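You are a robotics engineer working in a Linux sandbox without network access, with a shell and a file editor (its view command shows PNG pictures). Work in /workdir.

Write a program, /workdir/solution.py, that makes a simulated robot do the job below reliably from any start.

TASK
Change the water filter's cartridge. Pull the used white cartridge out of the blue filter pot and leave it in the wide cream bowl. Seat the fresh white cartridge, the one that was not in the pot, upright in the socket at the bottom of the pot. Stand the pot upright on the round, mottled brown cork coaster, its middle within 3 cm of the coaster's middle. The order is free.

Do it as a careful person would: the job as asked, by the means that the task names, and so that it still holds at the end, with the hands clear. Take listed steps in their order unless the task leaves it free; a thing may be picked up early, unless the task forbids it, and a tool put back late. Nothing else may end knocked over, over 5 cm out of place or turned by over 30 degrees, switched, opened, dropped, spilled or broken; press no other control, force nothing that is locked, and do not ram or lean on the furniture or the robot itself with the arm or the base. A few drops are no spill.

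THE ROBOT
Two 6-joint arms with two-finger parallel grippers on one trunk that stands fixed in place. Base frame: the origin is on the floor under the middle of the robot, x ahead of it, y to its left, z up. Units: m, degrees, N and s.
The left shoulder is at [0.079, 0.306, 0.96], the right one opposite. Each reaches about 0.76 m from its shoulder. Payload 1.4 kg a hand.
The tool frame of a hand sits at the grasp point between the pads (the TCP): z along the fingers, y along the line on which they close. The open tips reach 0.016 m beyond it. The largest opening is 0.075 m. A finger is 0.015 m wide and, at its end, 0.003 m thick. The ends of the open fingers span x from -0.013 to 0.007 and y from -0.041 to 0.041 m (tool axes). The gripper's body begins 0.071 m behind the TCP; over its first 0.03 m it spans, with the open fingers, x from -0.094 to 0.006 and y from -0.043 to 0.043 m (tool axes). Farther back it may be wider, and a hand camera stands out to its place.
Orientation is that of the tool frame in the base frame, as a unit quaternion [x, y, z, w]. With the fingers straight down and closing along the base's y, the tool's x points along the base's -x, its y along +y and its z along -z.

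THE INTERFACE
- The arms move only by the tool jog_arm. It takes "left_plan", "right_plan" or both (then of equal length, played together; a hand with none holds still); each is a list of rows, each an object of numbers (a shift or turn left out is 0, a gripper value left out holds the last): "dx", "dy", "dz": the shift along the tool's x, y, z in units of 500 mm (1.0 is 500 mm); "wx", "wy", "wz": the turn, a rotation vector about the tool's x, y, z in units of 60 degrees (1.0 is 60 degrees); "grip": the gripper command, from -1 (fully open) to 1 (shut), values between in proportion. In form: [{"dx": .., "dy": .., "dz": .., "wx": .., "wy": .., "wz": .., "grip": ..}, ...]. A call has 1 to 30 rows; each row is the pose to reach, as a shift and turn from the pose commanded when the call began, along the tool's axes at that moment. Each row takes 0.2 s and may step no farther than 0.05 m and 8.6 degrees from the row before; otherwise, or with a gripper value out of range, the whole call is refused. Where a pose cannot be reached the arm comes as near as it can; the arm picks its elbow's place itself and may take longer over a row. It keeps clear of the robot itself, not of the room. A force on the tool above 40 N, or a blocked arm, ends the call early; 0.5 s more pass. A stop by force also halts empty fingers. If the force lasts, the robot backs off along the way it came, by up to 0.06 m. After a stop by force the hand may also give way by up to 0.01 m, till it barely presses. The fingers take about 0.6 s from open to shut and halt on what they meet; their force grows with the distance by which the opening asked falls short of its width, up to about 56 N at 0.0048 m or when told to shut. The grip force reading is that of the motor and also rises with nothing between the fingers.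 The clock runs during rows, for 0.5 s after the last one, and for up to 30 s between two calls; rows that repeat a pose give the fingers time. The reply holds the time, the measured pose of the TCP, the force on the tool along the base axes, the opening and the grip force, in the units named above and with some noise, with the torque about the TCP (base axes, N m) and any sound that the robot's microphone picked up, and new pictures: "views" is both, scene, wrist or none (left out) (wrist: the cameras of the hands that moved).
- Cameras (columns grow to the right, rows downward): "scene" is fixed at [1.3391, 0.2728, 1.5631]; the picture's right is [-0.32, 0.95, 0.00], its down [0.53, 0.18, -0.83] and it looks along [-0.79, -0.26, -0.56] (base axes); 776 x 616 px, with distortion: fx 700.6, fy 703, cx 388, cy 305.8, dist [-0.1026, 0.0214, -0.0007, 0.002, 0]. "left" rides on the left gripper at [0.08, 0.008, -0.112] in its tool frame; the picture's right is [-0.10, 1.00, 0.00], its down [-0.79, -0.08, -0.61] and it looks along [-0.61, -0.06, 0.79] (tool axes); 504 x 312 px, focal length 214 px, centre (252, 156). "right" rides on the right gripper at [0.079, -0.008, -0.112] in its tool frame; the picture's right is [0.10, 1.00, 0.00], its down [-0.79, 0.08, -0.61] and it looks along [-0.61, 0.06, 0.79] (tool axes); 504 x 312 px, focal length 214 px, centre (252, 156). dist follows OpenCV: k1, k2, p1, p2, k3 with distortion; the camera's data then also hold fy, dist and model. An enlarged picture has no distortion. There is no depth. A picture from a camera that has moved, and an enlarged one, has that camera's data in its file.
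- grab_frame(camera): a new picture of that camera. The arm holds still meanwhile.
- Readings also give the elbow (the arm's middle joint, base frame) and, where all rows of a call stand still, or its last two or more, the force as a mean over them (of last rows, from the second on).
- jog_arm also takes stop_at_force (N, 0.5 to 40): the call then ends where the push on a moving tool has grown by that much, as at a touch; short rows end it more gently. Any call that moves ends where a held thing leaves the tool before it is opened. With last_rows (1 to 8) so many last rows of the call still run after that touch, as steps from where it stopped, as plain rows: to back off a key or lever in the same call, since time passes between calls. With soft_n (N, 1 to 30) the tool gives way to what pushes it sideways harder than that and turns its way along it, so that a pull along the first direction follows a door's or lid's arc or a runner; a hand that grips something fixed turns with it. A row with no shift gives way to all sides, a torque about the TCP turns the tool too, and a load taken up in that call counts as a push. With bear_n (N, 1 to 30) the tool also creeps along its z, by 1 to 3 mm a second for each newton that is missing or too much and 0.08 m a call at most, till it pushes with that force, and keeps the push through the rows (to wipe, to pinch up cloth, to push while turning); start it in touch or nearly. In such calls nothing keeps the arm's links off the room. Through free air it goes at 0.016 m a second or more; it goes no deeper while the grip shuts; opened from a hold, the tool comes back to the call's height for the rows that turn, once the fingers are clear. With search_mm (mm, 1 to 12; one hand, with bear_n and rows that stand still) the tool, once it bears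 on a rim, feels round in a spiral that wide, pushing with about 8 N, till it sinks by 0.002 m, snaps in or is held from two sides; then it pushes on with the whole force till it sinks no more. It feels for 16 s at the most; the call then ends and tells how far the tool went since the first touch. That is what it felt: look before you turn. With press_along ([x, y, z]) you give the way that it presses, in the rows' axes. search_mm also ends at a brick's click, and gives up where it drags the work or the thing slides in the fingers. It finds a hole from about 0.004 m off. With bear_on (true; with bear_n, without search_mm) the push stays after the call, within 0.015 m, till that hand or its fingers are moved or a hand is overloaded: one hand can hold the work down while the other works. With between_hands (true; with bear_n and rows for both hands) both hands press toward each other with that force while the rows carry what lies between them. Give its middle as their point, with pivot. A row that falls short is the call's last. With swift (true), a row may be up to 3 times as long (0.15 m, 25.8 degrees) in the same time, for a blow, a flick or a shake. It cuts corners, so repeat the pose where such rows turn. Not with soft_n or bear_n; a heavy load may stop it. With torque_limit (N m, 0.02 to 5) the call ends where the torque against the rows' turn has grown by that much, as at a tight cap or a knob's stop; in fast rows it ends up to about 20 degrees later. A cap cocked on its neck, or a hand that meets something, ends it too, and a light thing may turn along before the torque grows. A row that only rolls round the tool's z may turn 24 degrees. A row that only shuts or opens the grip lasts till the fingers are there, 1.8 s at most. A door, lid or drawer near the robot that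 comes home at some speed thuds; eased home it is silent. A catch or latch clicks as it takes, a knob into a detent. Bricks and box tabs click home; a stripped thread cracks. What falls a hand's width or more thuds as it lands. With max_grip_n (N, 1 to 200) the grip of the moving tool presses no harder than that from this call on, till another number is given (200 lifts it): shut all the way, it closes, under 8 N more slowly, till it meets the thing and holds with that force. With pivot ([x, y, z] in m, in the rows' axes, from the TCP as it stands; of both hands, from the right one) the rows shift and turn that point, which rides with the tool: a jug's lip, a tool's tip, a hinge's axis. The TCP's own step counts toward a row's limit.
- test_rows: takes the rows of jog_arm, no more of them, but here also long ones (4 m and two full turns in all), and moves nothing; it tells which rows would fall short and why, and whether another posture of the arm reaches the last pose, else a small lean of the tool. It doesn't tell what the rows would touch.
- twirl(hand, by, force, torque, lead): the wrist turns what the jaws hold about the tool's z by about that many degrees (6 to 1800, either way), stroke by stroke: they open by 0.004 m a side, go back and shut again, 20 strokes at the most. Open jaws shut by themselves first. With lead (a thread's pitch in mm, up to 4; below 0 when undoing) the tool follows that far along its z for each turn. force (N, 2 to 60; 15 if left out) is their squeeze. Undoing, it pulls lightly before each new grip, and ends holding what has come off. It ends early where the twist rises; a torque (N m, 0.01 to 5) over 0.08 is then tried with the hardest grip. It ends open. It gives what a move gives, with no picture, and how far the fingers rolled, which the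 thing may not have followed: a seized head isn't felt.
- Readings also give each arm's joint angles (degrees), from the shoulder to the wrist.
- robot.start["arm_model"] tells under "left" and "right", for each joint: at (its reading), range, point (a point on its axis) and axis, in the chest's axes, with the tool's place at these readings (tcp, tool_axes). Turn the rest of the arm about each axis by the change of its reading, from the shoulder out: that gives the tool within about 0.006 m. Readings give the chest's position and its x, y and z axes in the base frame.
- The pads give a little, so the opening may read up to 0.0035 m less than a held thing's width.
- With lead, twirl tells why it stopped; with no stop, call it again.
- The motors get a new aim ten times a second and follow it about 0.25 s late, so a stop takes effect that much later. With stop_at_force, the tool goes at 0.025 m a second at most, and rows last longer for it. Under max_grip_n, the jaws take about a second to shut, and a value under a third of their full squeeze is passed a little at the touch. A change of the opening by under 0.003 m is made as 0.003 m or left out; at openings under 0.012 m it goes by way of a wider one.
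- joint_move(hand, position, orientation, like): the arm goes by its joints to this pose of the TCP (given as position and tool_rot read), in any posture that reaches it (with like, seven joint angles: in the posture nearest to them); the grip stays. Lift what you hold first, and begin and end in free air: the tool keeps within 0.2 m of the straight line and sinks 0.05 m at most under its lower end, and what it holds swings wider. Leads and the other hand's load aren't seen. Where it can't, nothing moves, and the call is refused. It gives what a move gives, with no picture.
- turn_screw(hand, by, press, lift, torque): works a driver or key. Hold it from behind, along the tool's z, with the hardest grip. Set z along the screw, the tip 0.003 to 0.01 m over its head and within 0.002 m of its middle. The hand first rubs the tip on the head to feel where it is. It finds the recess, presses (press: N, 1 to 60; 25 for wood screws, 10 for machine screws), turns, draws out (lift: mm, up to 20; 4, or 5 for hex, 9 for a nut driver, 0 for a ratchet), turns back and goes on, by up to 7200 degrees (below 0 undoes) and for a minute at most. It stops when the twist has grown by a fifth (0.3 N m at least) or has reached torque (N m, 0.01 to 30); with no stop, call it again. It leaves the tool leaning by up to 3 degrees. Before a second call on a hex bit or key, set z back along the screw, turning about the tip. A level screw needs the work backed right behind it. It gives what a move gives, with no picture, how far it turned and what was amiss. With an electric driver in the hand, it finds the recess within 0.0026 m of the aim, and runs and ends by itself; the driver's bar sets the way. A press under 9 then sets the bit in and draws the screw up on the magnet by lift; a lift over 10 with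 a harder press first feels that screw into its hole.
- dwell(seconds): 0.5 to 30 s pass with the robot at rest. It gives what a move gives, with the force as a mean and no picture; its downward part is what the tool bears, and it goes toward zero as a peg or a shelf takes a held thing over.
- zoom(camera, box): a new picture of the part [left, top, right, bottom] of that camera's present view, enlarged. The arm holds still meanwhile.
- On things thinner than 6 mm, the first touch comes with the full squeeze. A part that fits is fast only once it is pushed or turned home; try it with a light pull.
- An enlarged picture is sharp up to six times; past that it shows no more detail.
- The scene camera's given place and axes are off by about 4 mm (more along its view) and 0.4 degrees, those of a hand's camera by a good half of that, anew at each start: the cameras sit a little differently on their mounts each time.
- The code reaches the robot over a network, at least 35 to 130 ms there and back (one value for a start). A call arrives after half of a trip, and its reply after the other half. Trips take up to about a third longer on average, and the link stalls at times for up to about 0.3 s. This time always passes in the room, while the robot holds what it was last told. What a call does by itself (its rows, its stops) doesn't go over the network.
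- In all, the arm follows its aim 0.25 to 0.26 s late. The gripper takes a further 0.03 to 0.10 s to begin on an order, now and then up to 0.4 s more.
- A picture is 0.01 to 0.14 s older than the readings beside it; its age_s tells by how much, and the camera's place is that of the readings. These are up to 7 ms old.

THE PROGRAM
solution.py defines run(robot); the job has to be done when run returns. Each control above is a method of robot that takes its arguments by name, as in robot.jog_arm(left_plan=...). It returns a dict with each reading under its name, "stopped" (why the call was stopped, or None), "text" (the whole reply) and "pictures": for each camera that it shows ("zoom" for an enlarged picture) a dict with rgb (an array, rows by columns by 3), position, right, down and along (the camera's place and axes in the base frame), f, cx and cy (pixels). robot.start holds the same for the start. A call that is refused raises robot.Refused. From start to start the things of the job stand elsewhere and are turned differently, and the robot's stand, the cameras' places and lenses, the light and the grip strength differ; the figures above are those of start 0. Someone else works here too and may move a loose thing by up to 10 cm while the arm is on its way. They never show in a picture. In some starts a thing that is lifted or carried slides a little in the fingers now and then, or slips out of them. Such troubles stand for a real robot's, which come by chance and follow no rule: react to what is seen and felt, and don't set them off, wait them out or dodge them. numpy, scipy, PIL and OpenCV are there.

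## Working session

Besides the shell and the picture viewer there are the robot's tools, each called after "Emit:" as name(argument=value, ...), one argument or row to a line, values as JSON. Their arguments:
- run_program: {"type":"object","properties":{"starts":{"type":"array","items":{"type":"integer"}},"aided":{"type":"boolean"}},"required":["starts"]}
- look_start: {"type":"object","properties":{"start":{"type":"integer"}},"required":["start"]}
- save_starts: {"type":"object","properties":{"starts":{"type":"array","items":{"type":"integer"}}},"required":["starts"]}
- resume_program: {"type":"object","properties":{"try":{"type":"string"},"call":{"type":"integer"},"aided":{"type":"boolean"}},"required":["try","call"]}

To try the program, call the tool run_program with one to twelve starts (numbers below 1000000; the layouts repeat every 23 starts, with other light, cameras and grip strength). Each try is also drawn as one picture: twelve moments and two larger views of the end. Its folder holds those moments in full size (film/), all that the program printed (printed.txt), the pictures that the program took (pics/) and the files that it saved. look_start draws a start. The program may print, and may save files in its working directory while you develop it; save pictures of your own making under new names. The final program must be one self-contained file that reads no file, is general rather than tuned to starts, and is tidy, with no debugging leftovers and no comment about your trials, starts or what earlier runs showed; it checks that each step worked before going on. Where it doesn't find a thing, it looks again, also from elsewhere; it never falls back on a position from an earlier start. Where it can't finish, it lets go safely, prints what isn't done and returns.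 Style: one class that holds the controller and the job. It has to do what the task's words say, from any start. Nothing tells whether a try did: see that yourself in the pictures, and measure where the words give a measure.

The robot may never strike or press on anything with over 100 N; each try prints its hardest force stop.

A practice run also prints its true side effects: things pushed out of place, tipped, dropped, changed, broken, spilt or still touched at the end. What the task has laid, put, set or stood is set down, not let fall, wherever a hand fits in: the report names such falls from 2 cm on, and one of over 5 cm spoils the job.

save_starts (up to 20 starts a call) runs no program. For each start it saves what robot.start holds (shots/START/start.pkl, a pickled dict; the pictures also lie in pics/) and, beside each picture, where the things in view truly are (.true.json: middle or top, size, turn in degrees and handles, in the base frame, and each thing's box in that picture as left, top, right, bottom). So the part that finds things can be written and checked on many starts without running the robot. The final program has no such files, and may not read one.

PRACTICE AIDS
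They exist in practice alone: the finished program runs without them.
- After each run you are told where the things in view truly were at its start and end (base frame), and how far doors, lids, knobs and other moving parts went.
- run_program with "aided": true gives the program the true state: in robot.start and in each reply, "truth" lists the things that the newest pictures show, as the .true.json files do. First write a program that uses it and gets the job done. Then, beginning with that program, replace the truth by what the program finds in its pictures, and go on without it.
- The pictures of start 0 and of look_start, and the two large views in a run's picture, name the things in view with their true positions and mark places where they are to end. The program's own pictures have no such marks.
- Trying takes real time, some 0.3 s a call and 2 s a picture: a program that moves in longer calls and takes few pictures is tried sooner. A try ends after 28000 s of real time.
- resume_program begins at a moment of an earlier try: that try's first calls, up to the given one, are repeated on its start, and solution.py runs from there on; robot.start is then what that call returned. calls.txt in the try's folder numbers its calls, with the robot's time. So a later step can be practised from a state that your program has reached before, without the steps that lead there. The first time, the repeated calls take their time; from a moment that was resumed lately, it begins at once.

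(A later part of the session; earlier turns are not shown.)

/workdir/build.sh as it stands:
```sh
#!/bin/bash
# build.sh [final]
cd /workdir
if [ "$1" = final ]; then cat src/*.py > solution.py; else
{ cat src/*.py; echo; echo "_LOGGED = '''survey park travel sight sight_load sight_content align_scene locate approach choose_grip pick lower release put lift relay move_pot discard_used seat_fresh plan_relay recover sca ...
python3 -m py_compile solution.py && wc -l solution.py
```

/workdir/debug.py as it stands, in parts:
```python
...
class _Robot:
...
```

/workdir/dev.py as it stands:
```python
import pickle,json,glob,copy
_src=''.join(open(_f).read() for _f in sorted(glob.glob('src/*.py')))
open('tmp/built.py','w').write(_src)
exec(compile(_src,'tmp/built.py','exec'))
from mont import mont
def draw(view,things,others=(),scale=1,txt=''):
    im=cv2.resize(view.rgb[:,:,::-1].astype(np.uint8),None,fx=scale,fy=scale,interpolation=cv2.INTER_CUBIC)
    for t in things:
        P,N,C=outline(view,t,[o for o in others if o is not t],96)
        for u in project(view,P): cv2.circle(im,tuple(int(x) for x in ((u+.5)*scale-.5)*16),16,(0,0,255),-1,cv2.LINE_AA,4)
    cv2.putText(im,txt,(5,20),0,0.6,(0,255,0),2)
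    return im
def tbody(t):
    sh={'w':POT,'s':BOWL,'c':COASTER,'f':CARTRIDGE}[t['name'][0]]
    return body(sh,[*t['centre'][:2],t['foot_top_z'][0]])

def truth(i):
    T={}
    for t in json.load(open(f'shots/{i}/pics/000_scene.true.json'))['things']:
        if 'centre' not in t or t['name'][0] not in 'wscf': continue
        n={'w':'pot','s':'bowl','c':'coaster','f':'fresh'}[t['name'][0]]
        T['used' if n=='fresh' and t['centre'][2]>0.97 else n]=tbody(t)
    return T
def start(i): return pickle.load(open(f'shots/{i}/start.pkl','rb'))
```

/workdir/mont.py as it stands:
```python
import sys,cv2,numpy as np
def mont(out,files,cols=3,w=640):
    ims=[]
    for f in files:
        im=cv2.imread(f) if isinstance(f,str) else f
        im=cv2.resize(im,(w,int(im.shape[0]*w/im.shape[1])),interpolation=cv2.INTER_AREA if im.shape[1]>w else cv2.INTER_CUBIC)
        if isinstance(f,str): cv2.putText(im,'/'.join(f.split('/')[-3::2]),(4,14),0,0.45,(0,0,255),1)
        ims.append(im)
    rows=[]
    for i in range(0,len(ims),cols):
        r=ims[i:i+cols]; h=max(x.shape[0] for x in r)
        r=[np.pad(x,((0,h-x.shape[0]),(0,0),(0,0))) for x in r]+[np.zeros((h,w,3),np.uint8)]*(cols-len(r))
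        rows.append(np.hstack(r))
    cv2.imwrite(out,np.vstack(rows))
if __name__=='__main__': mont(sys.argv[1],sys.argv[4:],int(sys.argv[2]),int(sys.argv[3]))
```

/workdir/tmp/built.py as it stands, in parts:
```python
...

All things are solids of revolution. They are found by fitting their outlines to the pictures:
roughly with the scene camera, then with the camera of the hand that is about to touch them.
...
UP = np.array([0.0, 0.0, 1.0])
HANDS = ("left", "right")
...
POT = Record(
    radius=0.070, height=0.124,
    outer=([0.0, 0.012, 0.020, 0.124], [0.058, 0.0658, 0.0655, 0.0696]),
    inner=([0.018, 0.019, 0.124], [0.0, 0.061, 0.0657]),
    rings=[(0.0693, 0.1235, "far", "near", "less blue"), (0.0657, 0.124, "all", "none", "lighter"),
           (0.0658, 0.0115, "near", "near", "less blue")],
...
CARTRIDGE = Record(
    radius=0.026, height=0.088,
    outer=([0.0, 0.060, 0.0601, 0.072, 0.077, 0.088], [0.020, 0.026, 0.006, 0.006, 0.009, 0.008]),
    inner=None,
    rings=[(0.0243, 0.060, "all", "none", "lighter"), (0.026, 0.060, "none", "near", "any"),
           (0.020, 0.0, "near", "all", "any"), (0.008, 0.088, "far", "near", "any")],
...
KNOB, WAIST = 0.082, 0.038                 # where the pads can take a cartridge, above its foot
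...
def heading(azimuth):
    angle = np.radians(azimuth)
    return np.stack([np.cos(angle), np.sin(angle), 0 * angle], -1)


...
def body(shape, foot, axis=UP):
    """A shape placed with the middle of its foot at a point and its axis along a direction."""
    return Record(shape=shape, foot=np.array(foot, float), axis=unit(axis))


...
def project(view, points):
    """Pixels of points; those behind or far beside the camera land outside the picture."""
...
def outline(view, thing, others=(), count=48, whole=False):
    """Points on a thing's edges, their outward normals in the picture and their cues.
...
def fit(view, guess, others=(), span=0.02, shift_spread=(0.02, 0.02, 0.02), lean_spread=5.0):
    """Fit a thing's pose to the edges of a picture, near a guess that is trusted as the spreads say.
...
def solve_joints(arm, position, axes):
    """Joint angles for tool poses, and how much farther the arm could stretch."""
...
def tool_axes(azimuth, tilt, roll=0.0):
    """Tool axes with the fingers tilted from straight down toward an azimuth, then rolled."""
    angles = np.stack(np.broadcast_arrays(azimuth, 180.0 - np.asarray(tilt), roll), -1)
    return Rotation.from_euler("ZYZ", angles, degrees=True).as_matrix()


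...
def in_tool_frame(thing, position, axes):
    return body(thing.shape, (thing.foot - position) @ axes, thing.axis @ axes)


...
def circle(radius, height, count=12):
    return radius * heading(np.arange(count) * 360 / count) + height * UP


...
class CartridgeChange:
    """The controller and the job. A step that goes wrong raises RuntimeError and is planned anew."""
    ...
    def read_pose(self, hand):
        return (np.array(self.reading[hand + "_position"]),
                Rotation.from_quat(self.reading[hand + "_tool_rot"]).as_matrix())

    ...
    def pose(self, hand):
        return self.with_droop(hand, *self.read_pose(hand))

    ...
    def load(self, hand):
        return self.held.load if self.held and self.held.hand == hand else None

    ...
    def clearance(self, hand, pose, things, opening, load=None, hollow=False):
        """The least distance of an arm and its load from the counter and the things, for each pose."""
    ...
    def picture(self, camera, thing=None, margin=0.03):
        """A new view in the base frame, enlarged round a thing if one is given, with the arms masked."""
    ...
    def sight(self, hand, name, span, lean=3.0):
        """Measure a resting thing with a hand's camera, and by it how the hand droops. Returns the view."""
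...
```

```bash
cd /workdir && cat > mkexp.py <<'EOF'
"""mkexp.py run body.py : experiment that embeds the start data of a run"""
import sys, pickle, base64, zlib, numpy as np
st, calls = pickle.load(open(f'runs/{sys.argv[1]}/calls.pkl','rb'))
st = dict(st); st.pop('truth', None)
st['pictures'] = {k: {a: (b if a != 'rgb' else np.asarray(b).shape) for a, b in p.items()} for k, p in st['pictures'].items()}
blob = base64.b64encode(zlib.compress(repr(st).encode())).decode()
open('tmp/exp.py','w').write(f'''
import base64 as _b, zlib as _z
def resumed(robot):
    st = eval(_z.decompress(_b.b64decode("{blob}")).decode(), {{"array": np.array, "np": np}})
    for p in st["pictures"].values(): p["rgb"] = np.zeros(p["rgb"], np.uint8)
    r = _Robot(robot); now = r.start; r.start = st
    me = CartridgeChange(r)
    me.reading = {{**st, **now}}
    me.aims = {{hand: me.read_pose(hand) for hand in HANDS}}
    return me
''' + open(sys.argv[2]).read())
EOF
cat > tmp/e1.py <<'EOF'
def run(robot):
    me = resumed(robot)
    hand = "right"
    me.things["fresh"] = body(CARTRIDGE, [0.8214, -0.1415, 0.914])
    me.droop[hand] = Record(drop=-0.0173, twist=np.radians([-0.57, -3.79, 0]))
    def report(tag):
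        me.sight(hand, "fresh", 0.02, 1.0)
        t = in_tool_frame(me.things["fresh"], *me.pose(hand))
        r = me.reading
        print(tag, r["right_position"], r["right_joint angles"], r["right_torque"], "knob", np.round((t.foot + KNOB * t.axis) * 1000, 1), "seen", me.things["fresh"].foot[:2].round(4), "drop", round(me.droop[hand].drop * 1000, 1), np.degrees(me.droop[hand].twist).round(1))
    report("start")
    z = me.read_pose(hand)[1][:, 2]
    for k in range(7):
        up = me.read_pose(hand)[1].T @ UP * (0.986 - me.read_pose(hand)[0][2])
        d = (np.array([0, 0, 0.008]) + up) / 0.5
        me.reading = me.robot.jog_arm(right_plan=[{"dx": d[0] * s, "dy": d[1] * s, "dz": d[2] * s} for s in (0.33, 0.66, 1, 1)])
        print(me.reading["text"][:150].replace("\n", " "))
        report(k)
    v = me.picture("scene", body(POT, [0.78, -0.16, 0.914]), 0.04)
    im = np.ascontiguousarray(v.rgb[:, :, ::-1].astype(np.uint8))
    p, a = me.read_pose(hand)
    for q in ([0, 0.02, 0.016], [0, -0.02, 0.016], [0, 0, 0], [0.079, -0.008, -0.112]):
        cv2.circle(im, tuple(int(x) for x in project(v, p + a @ q)), 3, (0, 0, 255), -1)
    for u in project(v, outline(v, body(CARTRIDGE, [0.808, -0.14, 0.914]))[0]):
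        cv2.circle(im, tuple(int(x) for x in u), 1, (0, 255, 0), -1)
    cv2.imwrite("check.png", im)
EOF
python3 mkexp.py 013_start15 tmp/e1.py && ./build.sh tmp/exp.py
```

```text
1707 solution.py
```

Emit:
resume_program(
  try="013_start15",
  call=97,
  aided=true,
)

```text
start 15: the program crashed; ended at 132 s after 9 calls; force stops 0; side effects: none; picture: runs/014_start15/film.png
truly, at the start (base frame, m): filter cartridge middle [0.531, -0.1, 0.978], turned -90.0 degrees; stoneware fruit bowl middle [0.807, 0.139, 0.948], turned -12.0 degrees; filter cartridge middle [0.808, -0.14, 0.958], turned 119.0 degrees; water filter pot middle [0.531, -0.1, 0.976], turned -90.0 degrees; cork coaster middle [0.502, 0.089, 0.917], turned -86.0 degrees
truly, at the end (base frame, m): filter cartridge middle [0.748, 0.147, 0.964], turned -45.0 degrees; stoneware fruit bowl middle [0.807, 0.139, 0.948], turned -12.0 degrees; filter cartridge middle [0.809, -0.14, 0.958], turned 119.0 degrees; water filter pot middle [0.494, 0.101, 0.982], turned -59.0 degrees; cork coaster middle [0.502, 0.089, 0.917], turned -86.0 degrees; island top drawer middle [0.883, -0.064, 0.783], slid to 0.0 (shut 0.0, open 0.44)
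truly, parts that move: island top drawer slides from 0 (shut) to 440 (open) mm: 0 at the start, 0 to 0 on the way, 0 at the end
start [0.7953, -0.1554, 0.9849] [9.1, 65.9, 0.0, 45.9, -19.0, 72.2, -35.5] [-0.02, -0.07, 0.02] knob [ 5.4  3.5 30.8] seen [ 0.823  -0.1418] drop -17.2 [-0.6 -3.5  0. ]
t: 128.6 left_position: [0.3058, 0.4136, 1.1359] left_tool_rot: [-0.208, 0.912, 0.069, 0.347] left_contact_force: [0.4, -0.3, -1.1] left_torque: [0.05
0 [0.8025, -0.1516, 0.9863] [9.3, 69.3, 0.0, 38.9, -15.5, 72.3, -35.5] [0.0, -0.03, 0.02] knob [ 7.   3.5 23.6] seen [ 0.8242 -0.1421] drop -17.2 [-0.7 -3.6  0. ]
t: 130.0 left_position: [0.3058, 0.4136, 1.136] left_tool_rot: [-0.208, 0.912, 0.069, 0.347] left_contact_force: [0.9, -0.7, -1.4] left_torque: [0.05,
1 [0.81, -0.1485, 0.9912] [9.5, 74.1, 0.0, 28.6, -10.5, 72.6, -35.5] [0.0, 0.02, 0.06] knob [11.6  6.8 16.5] seen [ 0.8257 -0.1421] drop -17.7 [-0.6 -3.8  0. ]
t: 131.5 left_position: [0.3058, 0.4136, 1.1361] left_tool_rot: [-0.208, 0.912, 0.069, 0.347] left_contact_force: [0.4, -0.7, -1.6] left_torque: [0.02
2 [0.8153, -0.1451, 0.9925] [9.8, 81.0, 0.0, 15.5, -5.5, 72.9, -35.4] [0.01, -0.11, 0.05] knob [2.7 3.  1.7] seen [ 0.8165 -0.1435] drop -7.4 [-0.4 -2.6  0. ]
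t: 132.3 left_position: [0.3057, 0.4136, 1.1361] left_tool_rot: [-0.208, 0.912, 0.069, 0.347] left_contact_force: [0.1, -0.4, -0.5] left_torque: [0.0,
Traceback (most recent call last):
  File "solution.py", line 1699, in run
    report(k)
    ~~~~~~^^^
  File "solution.py", line 1688, in report
    me.sight(hand, "fresh", 0.02, 1.0)
    ~~~~~~~~^^^^^^^^^^^^^^^^^^^^^^^^^^
  File "solution.py", line 1631, in g
    r = f(self, *a, **k)
  File "solution.py", line 968, in sight
    raise RuntimeError(f"{TITLES[name]} is not where it was seen")
RuntimeError: the fresh cartridge is not where it was seen
```

```bash
cd /workdir && python3 mont.py tmp/m.png 3 520 runs/014_start15/fit_00*.jpg; cat runs/014_start15/log.txt | cut -c1-220
```

```text
> sight right fresh 0.0200 1.0000
  fit[1] used d=[ 1.9651 -0.0942  0.2291] lean=0.3 sup=0.90 n=129
< sight view drop=-17.2 twist=[-0.6368 -3.5484  0.    ] thing=<[ 0.823  -0.1418  0.914 ] [0. 0. 1.]> cpu=0.1
   truth filter cartridge [0.748, 0.147, 0.964] [0.92, 1.008] {'tilt': 0}
   truth stoneware fruit bowl [0.807, 0.139, 0.948] [0.914, 0.981] {'tilt': 0}
   truth filter cartridge' [0.808, -0.14, 0.958] [0.914, 1.002] {'tilt': 0}
   truth water filter pot [0.494, 0.101, 0.982] [0.92, 1.044] {'tilt': 0}
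   truth cork coaster [0.502, 0.089, 0.917] [0.914, 0.92] {'tilt': 0}
#2 jog_arm right n=4 t=128.6 p=[0.8025, -0.1516, 0.9863] F=[-7.1, -1.5, 0.6] w=0.04 g=0.1 
> sight right fresh 0.0200 1.0000
  fit[2] used d=[ 1.1058 -0.2045  0.0503] lean=0.1 sup=0.94 n=126
< sight view drop=-17.2 twist=[-0.6955 -3.5732  0.    ] thing=<[ 0.8242 -0.1421  0.914 ] [0. 0. 1.]> cpu=0.1
#4 jog_arm right n=4 t=130.0 p=[0.81, -0.1485, 0.9912] F=[1.9, 1.0, 3.3] w=0.04 g=0.0 
> sight right fresh 0.0200 1.0000
  fit[3] used d=[ 1.0763 -0.3255 -0.6685] lean=0.3 sup=0.91 n=119
< sight view drop=-17.7 twist=[-0.5978 -3.8482  0.    ] thing=<[ 0.8257 -0.1421  0.914 ] [0. 0. 1.]> cpu=0.1
#6 jog_arm right n=4 t=131.5 p=[0.8153, -0.1451, 0.9925] F=[-2.8, -1.5, 3.1] w=0.04 g=0.1 
> sight right fresh 0.0200 1.0000
  fit[4] used d=[-7.3359 -1.367  10.3906] lean=1.2 sup=0.91 n=122
< sight view drop=-7.4 twist=[-0.3688 -2.641   0.    ] thing=<[ 0.8165 -0.1435  0.914 ] [0. 0. 1.]> cpu=0.1
#8 jog_arm right n=4 t=132.3 p=[0.8152, -0.1447, 1.0316] F=[-0.8, -1.0, 7.1] w=0.04 g=0.0  right hand out of reach, approached as far as the arm can: row 1 (row 1: the arm is stretched; short by 0.005 m and 0.0 degrees)
> sight right fresh 0.0200 1.0000
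  fit[5] used d=[ -9.9169 -28.5195   7.7526] lean=0.1 sup=0.19 n=84
! sight: RuntimeError('the fresh cartridge is not where it was seen')
```

View /workdir/tmp/m.png

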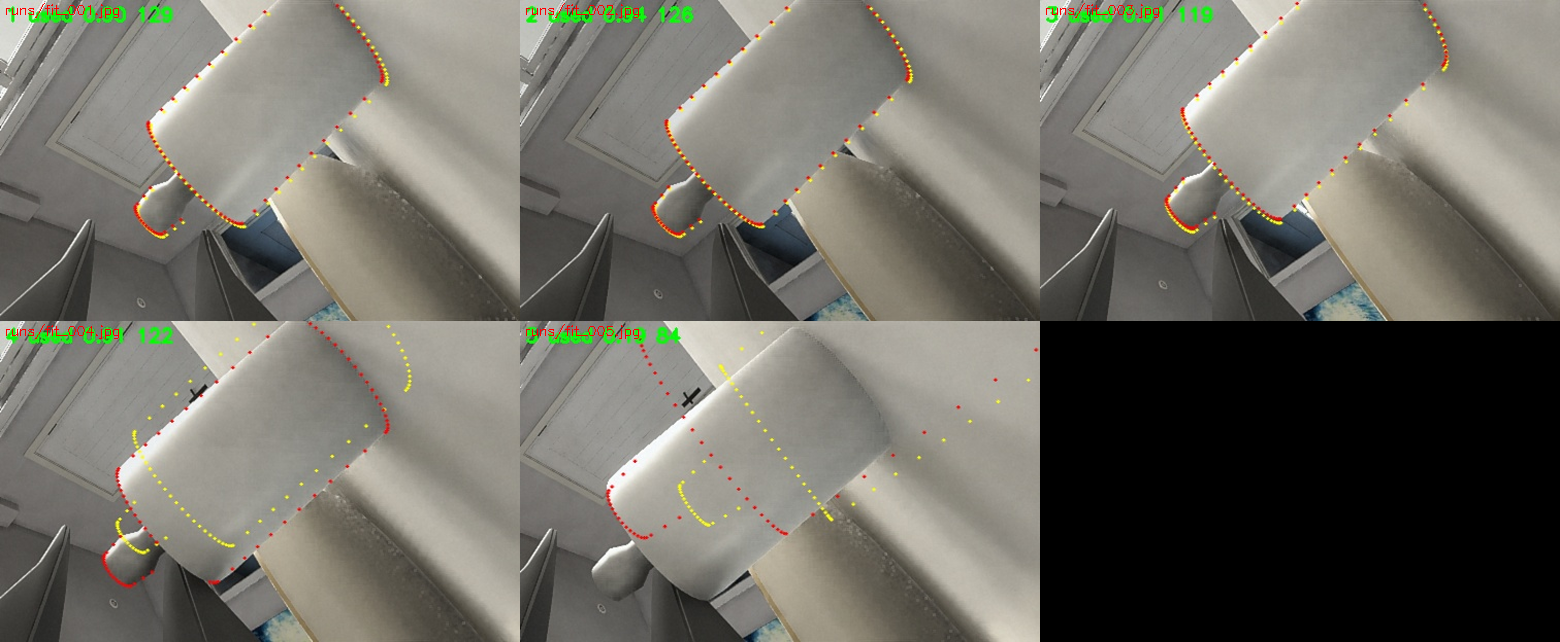

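```bash
cd /workdir && cat > tmp/e1.py <<'EOF'
def run(robot):
    me = resumed(robot)
    hand = "right"
    me.things["fresh"] = body(CARTRIDGE, [0.8214, -0.1415, 0.914])
    me.droop[hand] = Record(drop=-0.0173, twist=np.radians([-0.57, -3.79, 0]))
    def report(tag):
        for again in range(2):
            try:
                me.sight(hand, "fresh", 0.035, 1.0)
            except RuntimeError:
                me.things["fresh"] = body(CARTRIDGE, [0.8214, -0.1415, 0.914]); print("lost")
            t = in_tool_frame(me.things["fresh"], *me.pose(hand))
            r = me.reading
            print(tag, r["t"], r["right_position"], r["right_joint angles"], r["right_torque"], "knob", np.round((t.foot + KNOB * t.axis) * 1000, 1), "seen", me.things["fresh"].foot[:2].round(4), "drop", round(me.droop[hand].drop * 1000, 1), np.degrees(me.droop[hand].twist).round(1))
            if not again: me.reading = me.robot.dwell(seconds=1.5)
    report("start")
    for k, step in enumerate([0.008, 0.008, 0.004, 0.003, 0.002, 0.002, -0.006, -0.01]):
        up = me.read_pose(hand)[1].T @ UP * (0.986 - me.read_pose(hand)[0][2])
        d = (np.array([0, 0, step]) + up) / 0.5
        me.reading = me.robot.jog_arm(right_plan=[{"dx": d[0] * s, "dy": d[1] * s, "dz": d[2] * s} for s in (0.33, 0.66, 1, 1)])
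        print([x for x in me.reading if "reach" in x])
        report(k)
EOF
python3 mkexp.py 013_start15 tmp/e1.py && ./build.sh tmp/exp.py
```

```text
1703 solution.py
```

Emit:
resume_program(
  try="013_start15",
  call=97,
  aided=true,
)

```text
start 15: the program ran to its end; ended at 158 s after 35 calls; force stops 0; side effects: none; picture: runs/015_start15/film.png
truly, at the start (base frame, m): filter cartridge middle [0.531, -0.1, 0.978], turned -90.0 degrees; stoneware fruit bowl middle [0.807, 0.139, 0.948], turned -12.0 degrees; filter cartridge middle [0.808, -0.14, 0.958], turned 119.0 degrees; water filter pot middle [0.531, -0.1, 0.976], turned -90.0 degrees; cork coaster middle [0.502, 0.089, 0.917], turned -86.0 degrees
truly, at the end (base frame, m): filter cartridge middle [0.748, 0.147, 0.964], turned -45.0 degrees; stoneware fruit bowl middle [0.807, 0.139, 0.948], turned -12.0 degrees; filter cartridge middle [0.808, -0.14, 0.958], turned 119.0 degrees; water filter pot middle [0.494, 0.101, 0.982], turned -59.0 degrees; cork coaster middle [0.502, 0.089, 0.917], turned -86.0 degrees; island top drawer middle [0.883, -0.064, 0.783], slid to 0.0 (shut 0.0, open 0.44)
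truly, parts that move: island top drawer slides from 0 (shut) to 440 (open) mm: 0 at the start, 0 to 0 on the way, 0 at the end
op -16.9 [-0.8 -3.6  0. ]
[]
1 134.3 [0.8103, -0.1484, 0.9896] [9.5, 74.3, 0.0, 28.7, -10.6, 72.6, -35.5] [-0.02, 0.17, 0.01] knob [12.5  7.1 14.9] seen [ 0.8248 -0.1429] drop -20.2 [-0.5 -4.3  0. ]
1 136.5 [0.8096, -0.1484, 0.9829] [9.5, 74.3, 0.0, 29.4, -10.6, 72.6, -35.5] [0.0, 0.07, 0.03] knob [ 3.5  0.6 18.3] seen [ 0.8267 -0.1415] drop -16.1 [-0.7 -3.8  0. ]
[]
lost
2 137.9 [0.813, -0.1469, 0.961] [9.6, 80.3, 0.0, 20.1, -5.0, 72.7, -35.5] [0.0, 0.14, 0.03] knob [-16.2 -10.3   9.4] seen [ 0.8214 -0.1415] drop -16.1 [-0.7 -3.8  0. ]
2 140.0 [0.8152, -0.1456, 0.9842] [9.7, 79.5, 0.0, 20.1, -8.0, 72.7, -35.9] [-0.13, 0.22, 0.08] knob [ 5.6 -0.8 18.5] seen [ 0.8336 -0.1407] drop -15.3 [-0.7 -3.5  0. ]
['right hand out of reach, approached as far as the arm can']
3 141.3 [0.8142, -0.1459, 0.9999] [9.7, 79.1, 0.0, 17.6, -5.6, 72.8, -36.0] [-0.08, -0.11, 0.06] knob [ 2.7  0.3 12.5] seen [ 0.826  -0.1414] drop 1.7 [-0.5 -1.9  0. ]
3 143.4 [0.8138, -0.1459, 0.9955] [9.7, 79.5, 0.0, 17.2, -4.8, 72.9, -36.0] [-0.04, -0.11, 0.03] knob [14.8  9.4  7.6] seen [ 0.8215 -0.1435] drop -17.8 [-0.6 -3.1  0. ]
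[]
4 144.9 [0.8163, -0.1456, 0.9851] [9.8, 80.9, 0.0, 17.3, -7.1, 73.2, -36.0] [-0.07, 0.23, 0.05] knob [4.  3.2 5.8] seen [ 0.8216 -0.1428] drop -15.8 [-0.6 -3.3  0. ]
4 147.0 [0.8177, -0.1446, 0.9858] [9.8, 81.4, 0.0, 17.4, -8.6, 73.1, -36.2] [-0.23, 0.26, 0.06] knob [ 7.4  1.4 16. ] seen [ 0.8339 -0.1403] drop -16.0 [-0.7 -3.6  0. ]
[]
5 148.5 [0.8158, -0.1452, 1.0129] [9.9, 79.4, 0.0, 16.7, -7.6, 73.4, -36.2] [-0.22, 0.21, -0.08] knob [ 4.1  1.6 10.2] seen [ 0.8257 -0.1416] drop 13.2 [-0.4 -1.5  0. ]
lost
5 150.6 [0.8157, -0.1453, 0.9865] [9.9, 80.7, 0.0, 17.0, -6.0, 73.4, -36.0] [-0.03, -0.18, 0.02] knob [-18.8 -12.7   6.7] seen [ 0.8214 -0.1415] drop 13.2 [-0.4 -1.5  0. ]
[]
lost
6 152.1 [0.8124, -0.146, 0.9834] [9.8, 75.5, 0.0, 28.8, -13.1, 73.0, -36.2] [-0.16, 0.02, -0.04] knob [-20.6 -15.4  10.2] seen [ 0.8214 -0.1415] drop 13.2 [-0.4 -1.5  0. ]
lost
6 154.2 [0.8124, -0.1459, 0.9834] [9.8, 75.5, 0.0, 28.7, -13.0, 73.0, -36.2] [-0.15, -0.12, 0.05] knob [-20.6 -15.5  10.1] seen [ 0.8214 -0.1415] drop 13.2 [-0.4 -1.5  0. ]
[]
7 155.7 [0.8035, -0.1472, 1.0042] [9.7, 68.8, 0.0, 40.3, -20.9, 72.3, -36.7] [-0.13, -0.02, 0.07] knob [11.7 -2.6 23.9] seen [ 0.8293 -0.1443] drop 1.8 [-0.6 -1.3  0. ]
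7 157.9 [0.8003, -0.1474, 0.9829] [9.7, 68.7, 0.0, 41.5, -17.9, 72.3, -36.0] [-0.07, -0.18, 0.07] knob [ 9.4 -5.  22.8] seen [ 0.825  -0.1455] drop -17.4 [-0.9 -3.   0. ]
```

```bash
cd /workdir && python3 mont.py tmp/m.png 3 560 runs/015_start15/fit_00[689].jpg runs/015_start15/fit_01[012].jpg; grep "fit\|dwell\|jog" runs/015_start15/log.txt | grep -v left | cut -c1-150; cat runs/015_start15/pics/*zoom.json | head -c 1500
```

```text
  fit[1] used d=[ 2.0161 -0.1702  0.162 ] lean=0.1 sup=0.87 n=128
#2 dwell right n=0 t=129.3 p=[0.7953, -0.1552, 0.985] F=[-7.8, -1.9, -0.2] w=0.04 g=0.1 
  fit[2] used d=[ 0.0194 -0.0214  0.0149] lean=0.1 sup=0.86 n=128
#4 jog_arm right n=4 t=130.7 p=[0.803, -0.1519, 0.9871] F=[-6.7, -1.3, 0.2] w=0.04 g=0.0 
  fit[3] used d=[1.4165 0.0945 0.3207] lean=0.2 sup=0.85 n=126
#6 dwell right n=0 t=132.9 p=[0.803, -0.1517, 0.9871] F=[-7.0, -2.2, 0.4] w=0.04 g=0.0 
  fit[4] used d=[0.0568 0.0522 0.0085] lean=0.0 sup=0.87 n=126
#8 jog_arm right n=4 t=134.3 p=[0.8103, -0.1484, 0.9896] F=[7.1, 0.4, 1.1] w=0.04 g=0.1 
  fit[5] used d=[-0.9352 -1.6798 -3.4412] lean=0.7 sup=0.90 n=119
#10 dwell right n=0 t=136.5 p=[0.8096, -0.1484, 0.9829] F=[4.9, 0.4, 1.3] w=0.04 g=0.1 
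  fit[6] used d=[2.4782 1.7731 4.2172] lean=0.5 sup=0.91 n=132
#12 jog_arm right n=4 t=137.9 p=[0.813, -0.1469, 0.961] F=[8.3, 0.4, -1.4] w=0.04 g=0.0 
  fit[7] used d=[ 3.9077 15.007  21.8127] lean=2.3 sup=0.37 n=142
#14 dwell right n=0 t=140.0 p=[0.8152, -0.1456, 0.9842] F=[8.8, 1.0, 0.4] w=0.04 g=0.1 
  fit[8] used d=[12.7737  0.9821  0.9902] lean=0.4 sup=0.84 n=129
#16 jog_arm right n=4 t=141.3 p=[0.8142, -0.1459, 0.9999] F=[-5.5, -1.2, 1.9] w=0.04 g=0.0  right hand out of reach, approached as far as the arm can:
  fit[9] used d=[-5.425  -0.6146 17.3047] lean=1.5 sup=0.84 n=130
#18 dwell right n=0 t=143.4 p=[0.8138, -0.1459, 0.9955] F=[-4.3, -0.6, 2.4] w=0.04 g=0.1 
  fit[10] used d=[ -6.5528  -2.2139 -19.6836] lean=1.2 sup=0.91 n=116
#20 jog_arm right n=4 t=144.9 p=[0.8163, -0.1456, 0.9851] F=[3.7, -0.3, -1.5] w=0.04 g=0.1 
  fit[11] used d=[-0.0919  0.6696  1.9846] lean=0.1 sup=0.88 n=128
#22 dwell right n=0 t=147.0 p=[0.8177, -0.1446, 0.9858] F=[5.4, 0.2, -0.5] w=0.04 g=0.1 
  fit[12] used d=[11.6921  2.4857 -0.253 ] lean=0.4 sup=0.88 n=129
#24 jog_arm right n=4 t=148.5 p=[0.8158, -0.1452, 1.0129] F=[-5.5, -1.4, 5.2] w=0.04 g=0.1 
  fit[13] used d=[-5.0149 -1.164  29.5829] lean=2.1 sup=0.79 n=128
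#26 dwell right n=0 t=150.6 p=[0.8157, -0.1453, 0.9865] F=[-4.3, -1.8, 1.7] w=0.04 g=0.0 
  fit[14] used d=[-19.1791 -10.0918  37.8901] lean=0.2 sup=0.36 n=85
#28 jog_arm right n=4 t=152.1 p=[0.8124, -0.146, 0.9834] F=[-8.4, -1.6, -0.3] w=0.04 g=0.1 
  fit[15] used d=[-18.8459   0.4489  36.2896] lean=0.0 sup=0.47 n=93
#30 dwell right n=0 t=154.2 p=[0.8124, -0.1459, 0.9834] F=[-7.1, -1.6, -0.3] w=0.04 g=0.0 
  fit[16] used d=[-18.1325  -5.4364  36.104 ] lean=0.3 sup=0.35 n=83
#32 jog_arm right n=4 t=155.7 p=[0.8035, -0.1472, 1.0042] F=[-8.3, -1.6, 0.5] w=0.04 g=0.0 
  fit[17] used d=[  8.2534  -2.3364 -11.246 ] lean=0.4 sup=0.90 n=124
#34 dwell right n=0 t=157.9 p=[0.8003, -0.1474, 0.9829] F=[-14.4, -2.6, -0.2] w=0.04 g=0.0 
  fit[18] used d=[ -6.9405  -1.3234 -19.9021] lean=1.7 sup=0.91 n=123
{"position": [0.7157, -0.2532, 0.9304], "right": [-0.3738, 0.6657, -0.6459], "down": [-0.7506, 0.1921, 0.6322], "along": [0.545, 0.7211, 0.4278], "f": 334.4, "cx": 156.8, "cy": 243.4, "age_s": 0.017}{"position": [0.7157, -0.2531, 0.9304], "right": [-0.3738, 0.6656, -0.6459], "down": [-0.7507, 0.192, 0.6322], "along": [0.5448, 0.7212, 0.4279], "f": 337.7, "cx": 158.2, "cy": 245.8, "age_s": 0.034}{"position": [0.724, -0.2498, 0.9322], "right": [-0.3725, 0.6657, -0.6466], "down": [-0.7525, 0.1912, 0.6303], "along": [0.5432, 0.7213, 0.4298], "f": 323.1, "cx": 151.8, "cy": 235.1, "age_s": 0.019}{"position": [0.724, -0.2496, 0.9322], "right": [-0.3725, 0.6656, -0.6466], "down": [-0.7526, 0.191, 0.6302], "along": [0.543, 0.7214, 0.4298], "f": 326.2, "cx": 153.8, "cy": 237.4, "age_s": 0.039}{"position": [0.7313, -0.2461, 0.9337], "right": [-0.369, 0.6663, -0.6479], "down": [-0.7556, 0.1907, 0.6266], "along": [0.5411, 0.7209, 0.4331], "f": 314.0, "cx": 145.8, "cy": 228.5, "age_s": 0.034}{"position":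 [0.7299, -0.2463, 0.9289], "right": [-0.3768, 0.665, -0.6448], "down": [-0.7481, 0.192, 0.6352], "along": [0.5462, 0.7217, 0.4252], "f": 312.5, "cx": 155.8, "cy": 227.4, "age_s": 0.034}{"position": [0.7313, -0.2452, 0.911], "right": [-0.4008, 0.6609, -0.6345], "down": [-0.7236, 0.1965, 0.6617], "along": [0.562, 0.7243, 0.3995], "f": 288.2, "cx": 211.0, "cy": 209.8, "age_s": 0.033}{"position": [0.7374, -0.2442, 0.9281], "right": [-0.3586, 0.6635, -0.6567], "down": [-0.7662, 0.1926, 0.613], 
```

View /workdir/tmp/m.png

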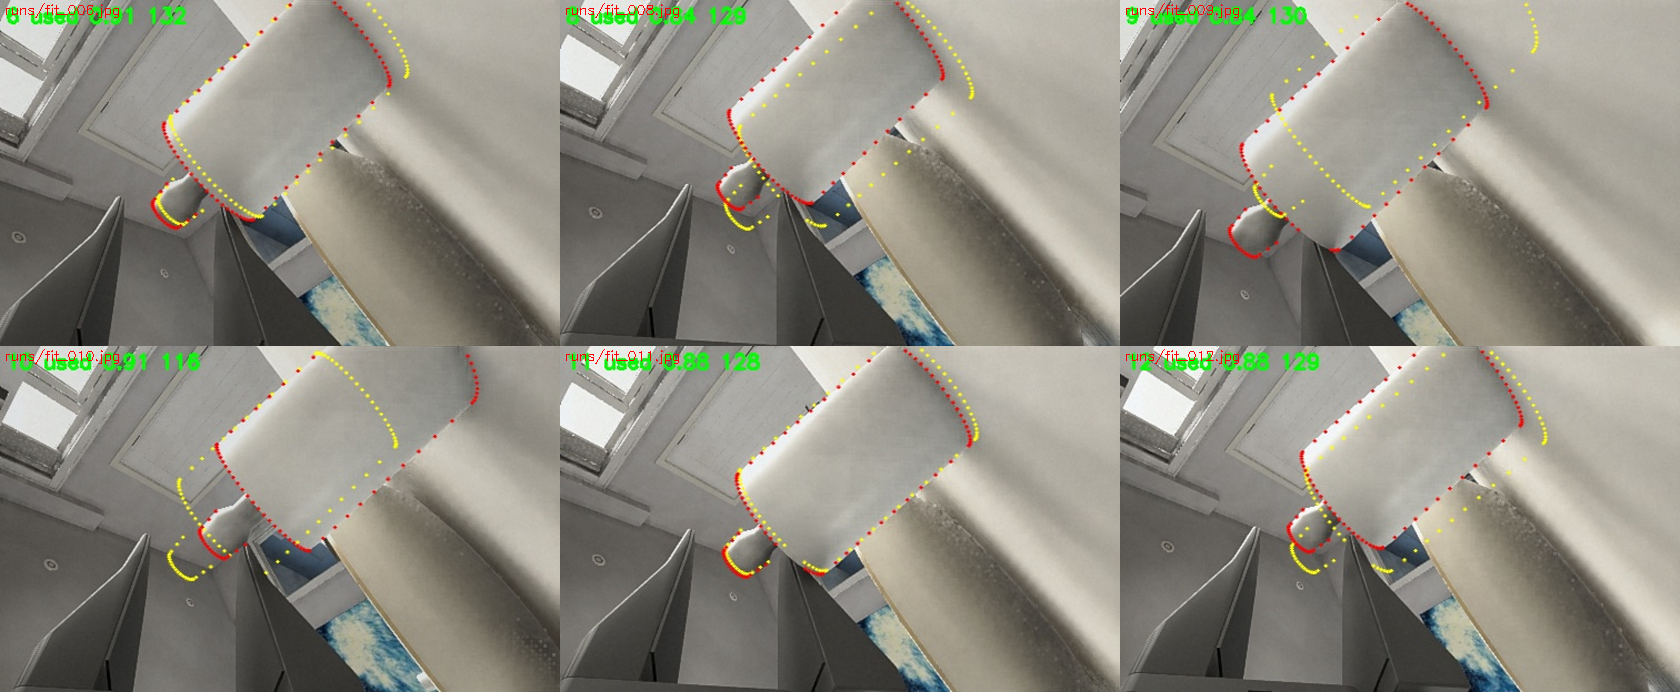

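```bash
cd /workdir && cat > t10.py <<'EOF'
from dev import *
import sys
np.set_printoptions(precision=4, suppress=True, linewidth=200)
for n in (4,5,6,8,9,10,11,12):
    class U(pickle.Unpickler):
        pass
    v,name,g,others,a,k = pickle.load(open(f'runs/015_start15/fit_{n:03d}.pkl','rb'))
    v.rgb=v.rgb.astype(np.float32); v.mask=v.mask.astype(np.float32)
    guess=body(CARTRIDGE,g['foot'],g['axis'])
    s=fit(v,guess,[],*a,**k)
    print(n,'eye',v.eye,'f',v.focal,'c',v.centre,v.size,'knob in cam',(v.axes@(s.foot+KNOB*s.axis-v.eye))*1000, 'axis', v.axes@s.axis, round(s.support,2))
EOF
python3 t10.py; for f in runs/015_start15/pics/*zoom.json; do echo $f $(cat $f); done | sed -n 8,12p; cat shots/15/pics/000_right.json
```

```text
4 eye [ 0.7277 -0.2497  0.9443] f [326.2 326.2] c [153.3 236.9] [504 312] knob in cam [  4.9778 -26.0874 151.6268] axis [-0.6696  0.5806  0.4632] 0.87
5 eye [ 0.735  -0.2461  0.9457] f [314. 314.] c [145.3 228. ] [504 312] knob in cam [  7.9956 -24.4428 142.0839] axis [-0.6696  0.5694  0.4768] 0.9
6 eye [ 0.7342 -0.2459  0.9427] f [312.5 312.5] c [155.3 226.9] [504 312] knob in cam [  1.1939 -20.4455 149.5316] axis [-0.6675  0.5833  0.4628] 0.91
8 eye [ 0.7414 -0.2441  0.9388] f [292. 292.] c [160.2 212. ] [504 312] knob in cam [  0.418  -22.0259 148.6351] axis [-0.6775  0.5646  0.4713] 0.84
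9 eye [ 0.74   -0.2438  0.9517] f [332.7 332.7] c [123.4 241.6] [504 312] knob in cam [ -1.0433 -14.5441 146.5149] axis [-0.6715  0.5834  0.4569] 0.84
10 eye [ 0.7378 -0.244   0.9354] f [298.5 298.5] c [177.  216.8] [504 312] knob in cam [ 10.9833 -21.5835 134.6152] axis [-0.6759  0.5721  0.4646] 0.91
11 eye [ 0.7419 -0.2434  0.9403] f [290.8 290.8] c [161.7 211.1] [504 312] knob in cam [  2.8026 -11.5243 140.162 ] axis [-0.6793  0.5618  0.4721] 0.88
12 eye [ 0.7446 -0.2427  0.939 ] f [287. 287.] c [166.1 208.4] [504 312] knob in cam [  2.396  -21.8099 145.5473] axis [-0.6875  0.539   0.4866] 0.88
runs/015_start15/pics/135_zoom.json {"position": [0.7374, -0.2442, 0.9281], "right": [-0.3586, 0.6635, -0.6567], "down": [-0.7662, 0.1926, 0.613], "along": [0.5333, 0.7229, 0.4393], "f": 292.0, "cx": 160.7, "cy": 212.5, "age_s": 0.043}
runs/015_start15/pics/137_zoom.json {"position": [0.7362, -0.2438, 0.9411], "right": [-0.3558, 0.663, -0.6586], "down": [-0.7675, 0.1949, 0.6107], "along": [0.5333, 0.7228, 0.4395], "f": 332.7, "cx": 123.9, "cy": 242.1, "age_s": 0.028}
runs/015_start15/pics/139_zoom.json {"position": [0.7358, -0.2439, 0.9397], "right": [-0.3601, 0.6623, -0.657], "down": [-0.7634, 0.1957, 0.6157], "along": [0.5364, 0.7233, 0.435], "f": 298.5, "cx": 177.5, "cy": 217.3, "age_s": 0.037}
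runs/015_start15/pics/141_zoom.json {"position": [0.7385, -0.2434, 0.9268], "right": [-0.35, 0.6643, -0.6604], "down": [-0.7694, 0.1983, 0.6073], "along": [0.5344, 0.7207, 0.4417], "f": 290.8, "cx": 162.2, "cy": 211.6, "age_s": 0.046}
runs/015_start15/pics/143_zoom.json {"position": [0.7411, -0.2427, 0.9275], "right": [-0.3376, 0.6634, -0.6677], "down": [-0.7828, 0.1961, 0.5906], "along": [0.5227, 0.722, 0.4532], "f": 287.0, "cx": 166.6, "cy": 208.9, "age_s": 0.019}
{"position": [0.2247, -0.3076, 0.9985], "right": [-0.1073, 0.9943, 0.0041], "down": [0.7911, 0.0828, 0.6061], "along": [0.6023, 0.0683, -0.7954], "f": 214.3, "cx": 252.0, "cy": 156.0, "age_s": 0.039}
```

```bash
cd /workdir && cat t5.py | head -30; cat > t11.py <<'EOF'
from dev import *
me=CartridgeChange(Record(start=start(15)))
for hand in ['right']:
    arm=me.arms[hand]
    print(arm.hinge, arm.upper, arm.fore, arm.link, np.degrees(arm.limits).round())
    for tilt in (80,85,90,95,100):
        for roll in (-75,-60,-48,-36,-24,24,36,48,60,75):
            best=(0,0,0)
            for swing in np.arange(-25,26,2.5):
                rs=np.arange(0.72,0.8,0.0005)
                pos=arm.base*[1,1,0]+rs[:,None]*heading(0)+1.0*UP
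                ax=np.broadcast_to(tool_axes(swing,tilt,roll),(len(rs),3,3))
                j,slack=solve_joints(arm,pos,ax)
                r=rs[slack>0.0006].max()
                if r>best[0]:
                    k=np.argmax(rs==r)
                    best=(r,swing,me.clearance(hand,(pos[k],ax[k]),[],0.04))
            print(f"{roll:4d}: r={best[0]:.4f} sw={best[1]:5.1f} room={best[2]*1000:5.1f}", end=' |' if roll not in (-24,75) else f'  tilt {tilt}\n')
EOF
python3 t11.py
```

```text
from dev import *
import sys,time
def desc(c,pl):
    if pl.cost>=UNFIT: return 'UNFIT'
    p,R=pl.pose; az=azimuth_of(c.arms[pl.hand],p); zaz=np.degrees(np.arctan2(R[1,2],R[0,2]))
    return '%s %.2f r%.2f t%.0f sw%.0f ro%.0f o%.0f'%(pl.hand[0],pl.cost,flat_distance(p,c.arms[pl.hand].base),angle_between(R[:,2],-UP),zaz-az,np.degrees(np.arcsin(R[2,1])),pl.opening*1000)
def setup(i):
    c=CartridgeChange(Record(start=start(i))); c.things=truth(i)
    c.ground=[point[:2] for thing in c.things.values() for point in thing.foot + circle(thing.shape.outer[1][0], 0.0)]
    return c
if __name__=='__main__':
  for i in map(int,sys.argv[1:]):
    c=setup(i); t0=time.time()
    o=f'{i:2d} pot '+desc(c,c.plan_pick('pot',c.plan_coaster))
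    o+=' | used now %.2f'%min(99,c.plan_pick('used',c.plan_bowl).cost)
    c.place('pot',c.pot_target())
    pl=c.plan_pick('used',c.plan_bowl); o+=' later '+desc(c,pl)
    if pl.cost<UNFIT:
        b=c.plan_bowl(pl.hand,'used',as_gripped(c.things['used'],*pl.pose)); o+=' rho%.3f lean%d'%(flat_distance(b.foot,c.things['bowl'].foot),angle_between(b.frame[:,2],UP))
    c.things['used']=body(CARTRIDGE,c.things['bowl'].foot+.01*UP)
    pl=c.plan_pick('fresh',c.plan_socket); o+=' | fresh '+desc(c,pl)
    if pl.cost>1.4:
        sp=c.plan_relay('fresh',c.plan_socket,pl.cost)
        if sp is not None:
            o+=' via '+str(sp.foot[:2].round(2))+desc(c,c.plan_pick('fresh',c.putting(sp))); c.things['fresh']=sp; o+=' then '+desc(c,c.plan_pick('fresh',c.plan_socket))
    print(o,'%.0fs'%(time.time()-t0),flush=True)
[-4.40244138e-02  1.40363255e-05 -1.66228258e-01] 0.2640351113015086 0.2522710843517346 0.0740076360842667 [[-148.  173.]
 [ -28.  178.]
 [ -12.  161.]
 [ -74.  102.]
 [ -88.   88.]
 [-118.  118.]]Traceback (most recent call last):
  File "/workdir/t11.py", line 14, in <module>
    r=rs[slack>0.0006].max()
    return umr_maximum(a, axis, None, out, keepdims, initial, where)
ValueError: zero-size array to reduction operation maximum which has no identity
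```

```bash
cd /workdir && sed -i 's/np.arange(0.72,0.8,0.0005)/np.arange(0.66,0.8,0.0005)/' t11.py && python3 t11.py
```

```text
[-4.40244138e-02  1.40363255e-05 -1.66228258e-01] 0.2640351113015086 0.2522710843517346 0.0740076360842667 [[-148.  173.]
 [ -28.  178.]
 [ -12.  161.]
 [ -74.  102.]
 [ -88.   88.]
 [-118.  118.]]
 -75: r=0.7670 sw= 12.5 room= 18.3 | -60: r=0.7620 sw= 10.0 room= 19.1 | -48: r=0.7580 sw= 10.0 room= 20.1 | -36: r=0.7545 sw=  7.5 room= 20.4 | -24: r=0.7515 sw=  5.0 room= 12.8  tilt 80
  24: r=0.7515 sw= -7.5 room=  6.6 |  36: r=0.7545 sw=-10.0 room= 13.4 |  48: r=0.7580 sw=-12.5 room= 20.1 |  60: r=0.7620 sw=-15.0 room= 19.3 |  75: r=0.7670 sw=-15.0 room= 18.4  tilt 80
 -75: r=0.7740 sw= 12.5 room= 16.6 | -60: r=0.7705 sw= 12.5 room= 17.6 | -48: r=0.7675 sw= 10.0 room= 18.1 | -36: r=0.7645 sw=  7.5 room= 11.6 | -24: r=0.7620 sw=  2.5 room=  0.9  tilt 85
  24: r=0.7620 sw=-10.0 room= -5.4 |  36: r=0.7645 sw=-10.0 room=  1.4 |  48: r=0.7675 sw=-12.5 room= 12.4 |  60: r=0.7705 sw=-15.0 room= 17.4 |  75: r=0.7740 sw=-15.0 room= 16.8  tilt 85
 -75: r=0.7785 sw= 12.5 room= 14.7 | -60: r=0.7765 sw= 12.5 room= 15.5 | -48: r=0.7740 sw=  7.5 room= 14.8 | -36: r=0.7720 sw=  7.5 room=  0.3 | -24: r=0.7705 sw=  5.0 room=-10.4  tilt 90
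  24: r=0.7705 sw= -7.5 room=-16.7 |  36: r=0.7720 sw=-10.0 room= -9.9 |  48: r=0.7740 sw=-12.5 room=  1.1 |  60: r=0.7765 sw=-12.5 room= 15.5 |  75: r=0.7785 sw=-15.0 room= 14.9  tilt 90
 -75: r=0.7800 sw= 12.5 room= 13.3 | -60: r=0.7795 sw= 12.5 room= 13.8 | -48: r=0.7780 sw=  7.5 room=  4.1 | -36: r=0.7770 sw=  7.5 room=-10.3 | -24: r=0.7760 sw=  5.0 room=-21.0  tilt 95
  24: r=0.7760 sw= -7.5 room=-27.2 |  36: r=0.7770 sw=-10.0 room=-20.4 |  48: r=0.7780 sw=-12.5 room= -9.5 |  60: r=0.7795 sw=-12.5 room=  5.1 |  75: r=0.7800 sw=-17.5 room= 12.9  tilt 95
 -75: r=0.7790 sw= 12.5 room= 11.5 | -60: r=0.7795 sw= 10.0 room= 11.3 | -48: r=0.7795 sw= 10.0 room= -5.9 | -36: r=0.7790 sw=  7.5 room=-20.1 | -24: r=0.7785 sw=  5.0 room=-30.7  tilt 100
  24: r=0.7785 sw= -7.5 room=-36.9 |  36: r=0.7790 sw=-10.0 room=-30.2 |  48: r=0.7795 sw=-12.5 room=-19.4 |  60: r=0.7795 sw=-15.0 room= -5.0 |  75: r=0.7790 sw=-17.5 room= 11.1  tilt 100
```

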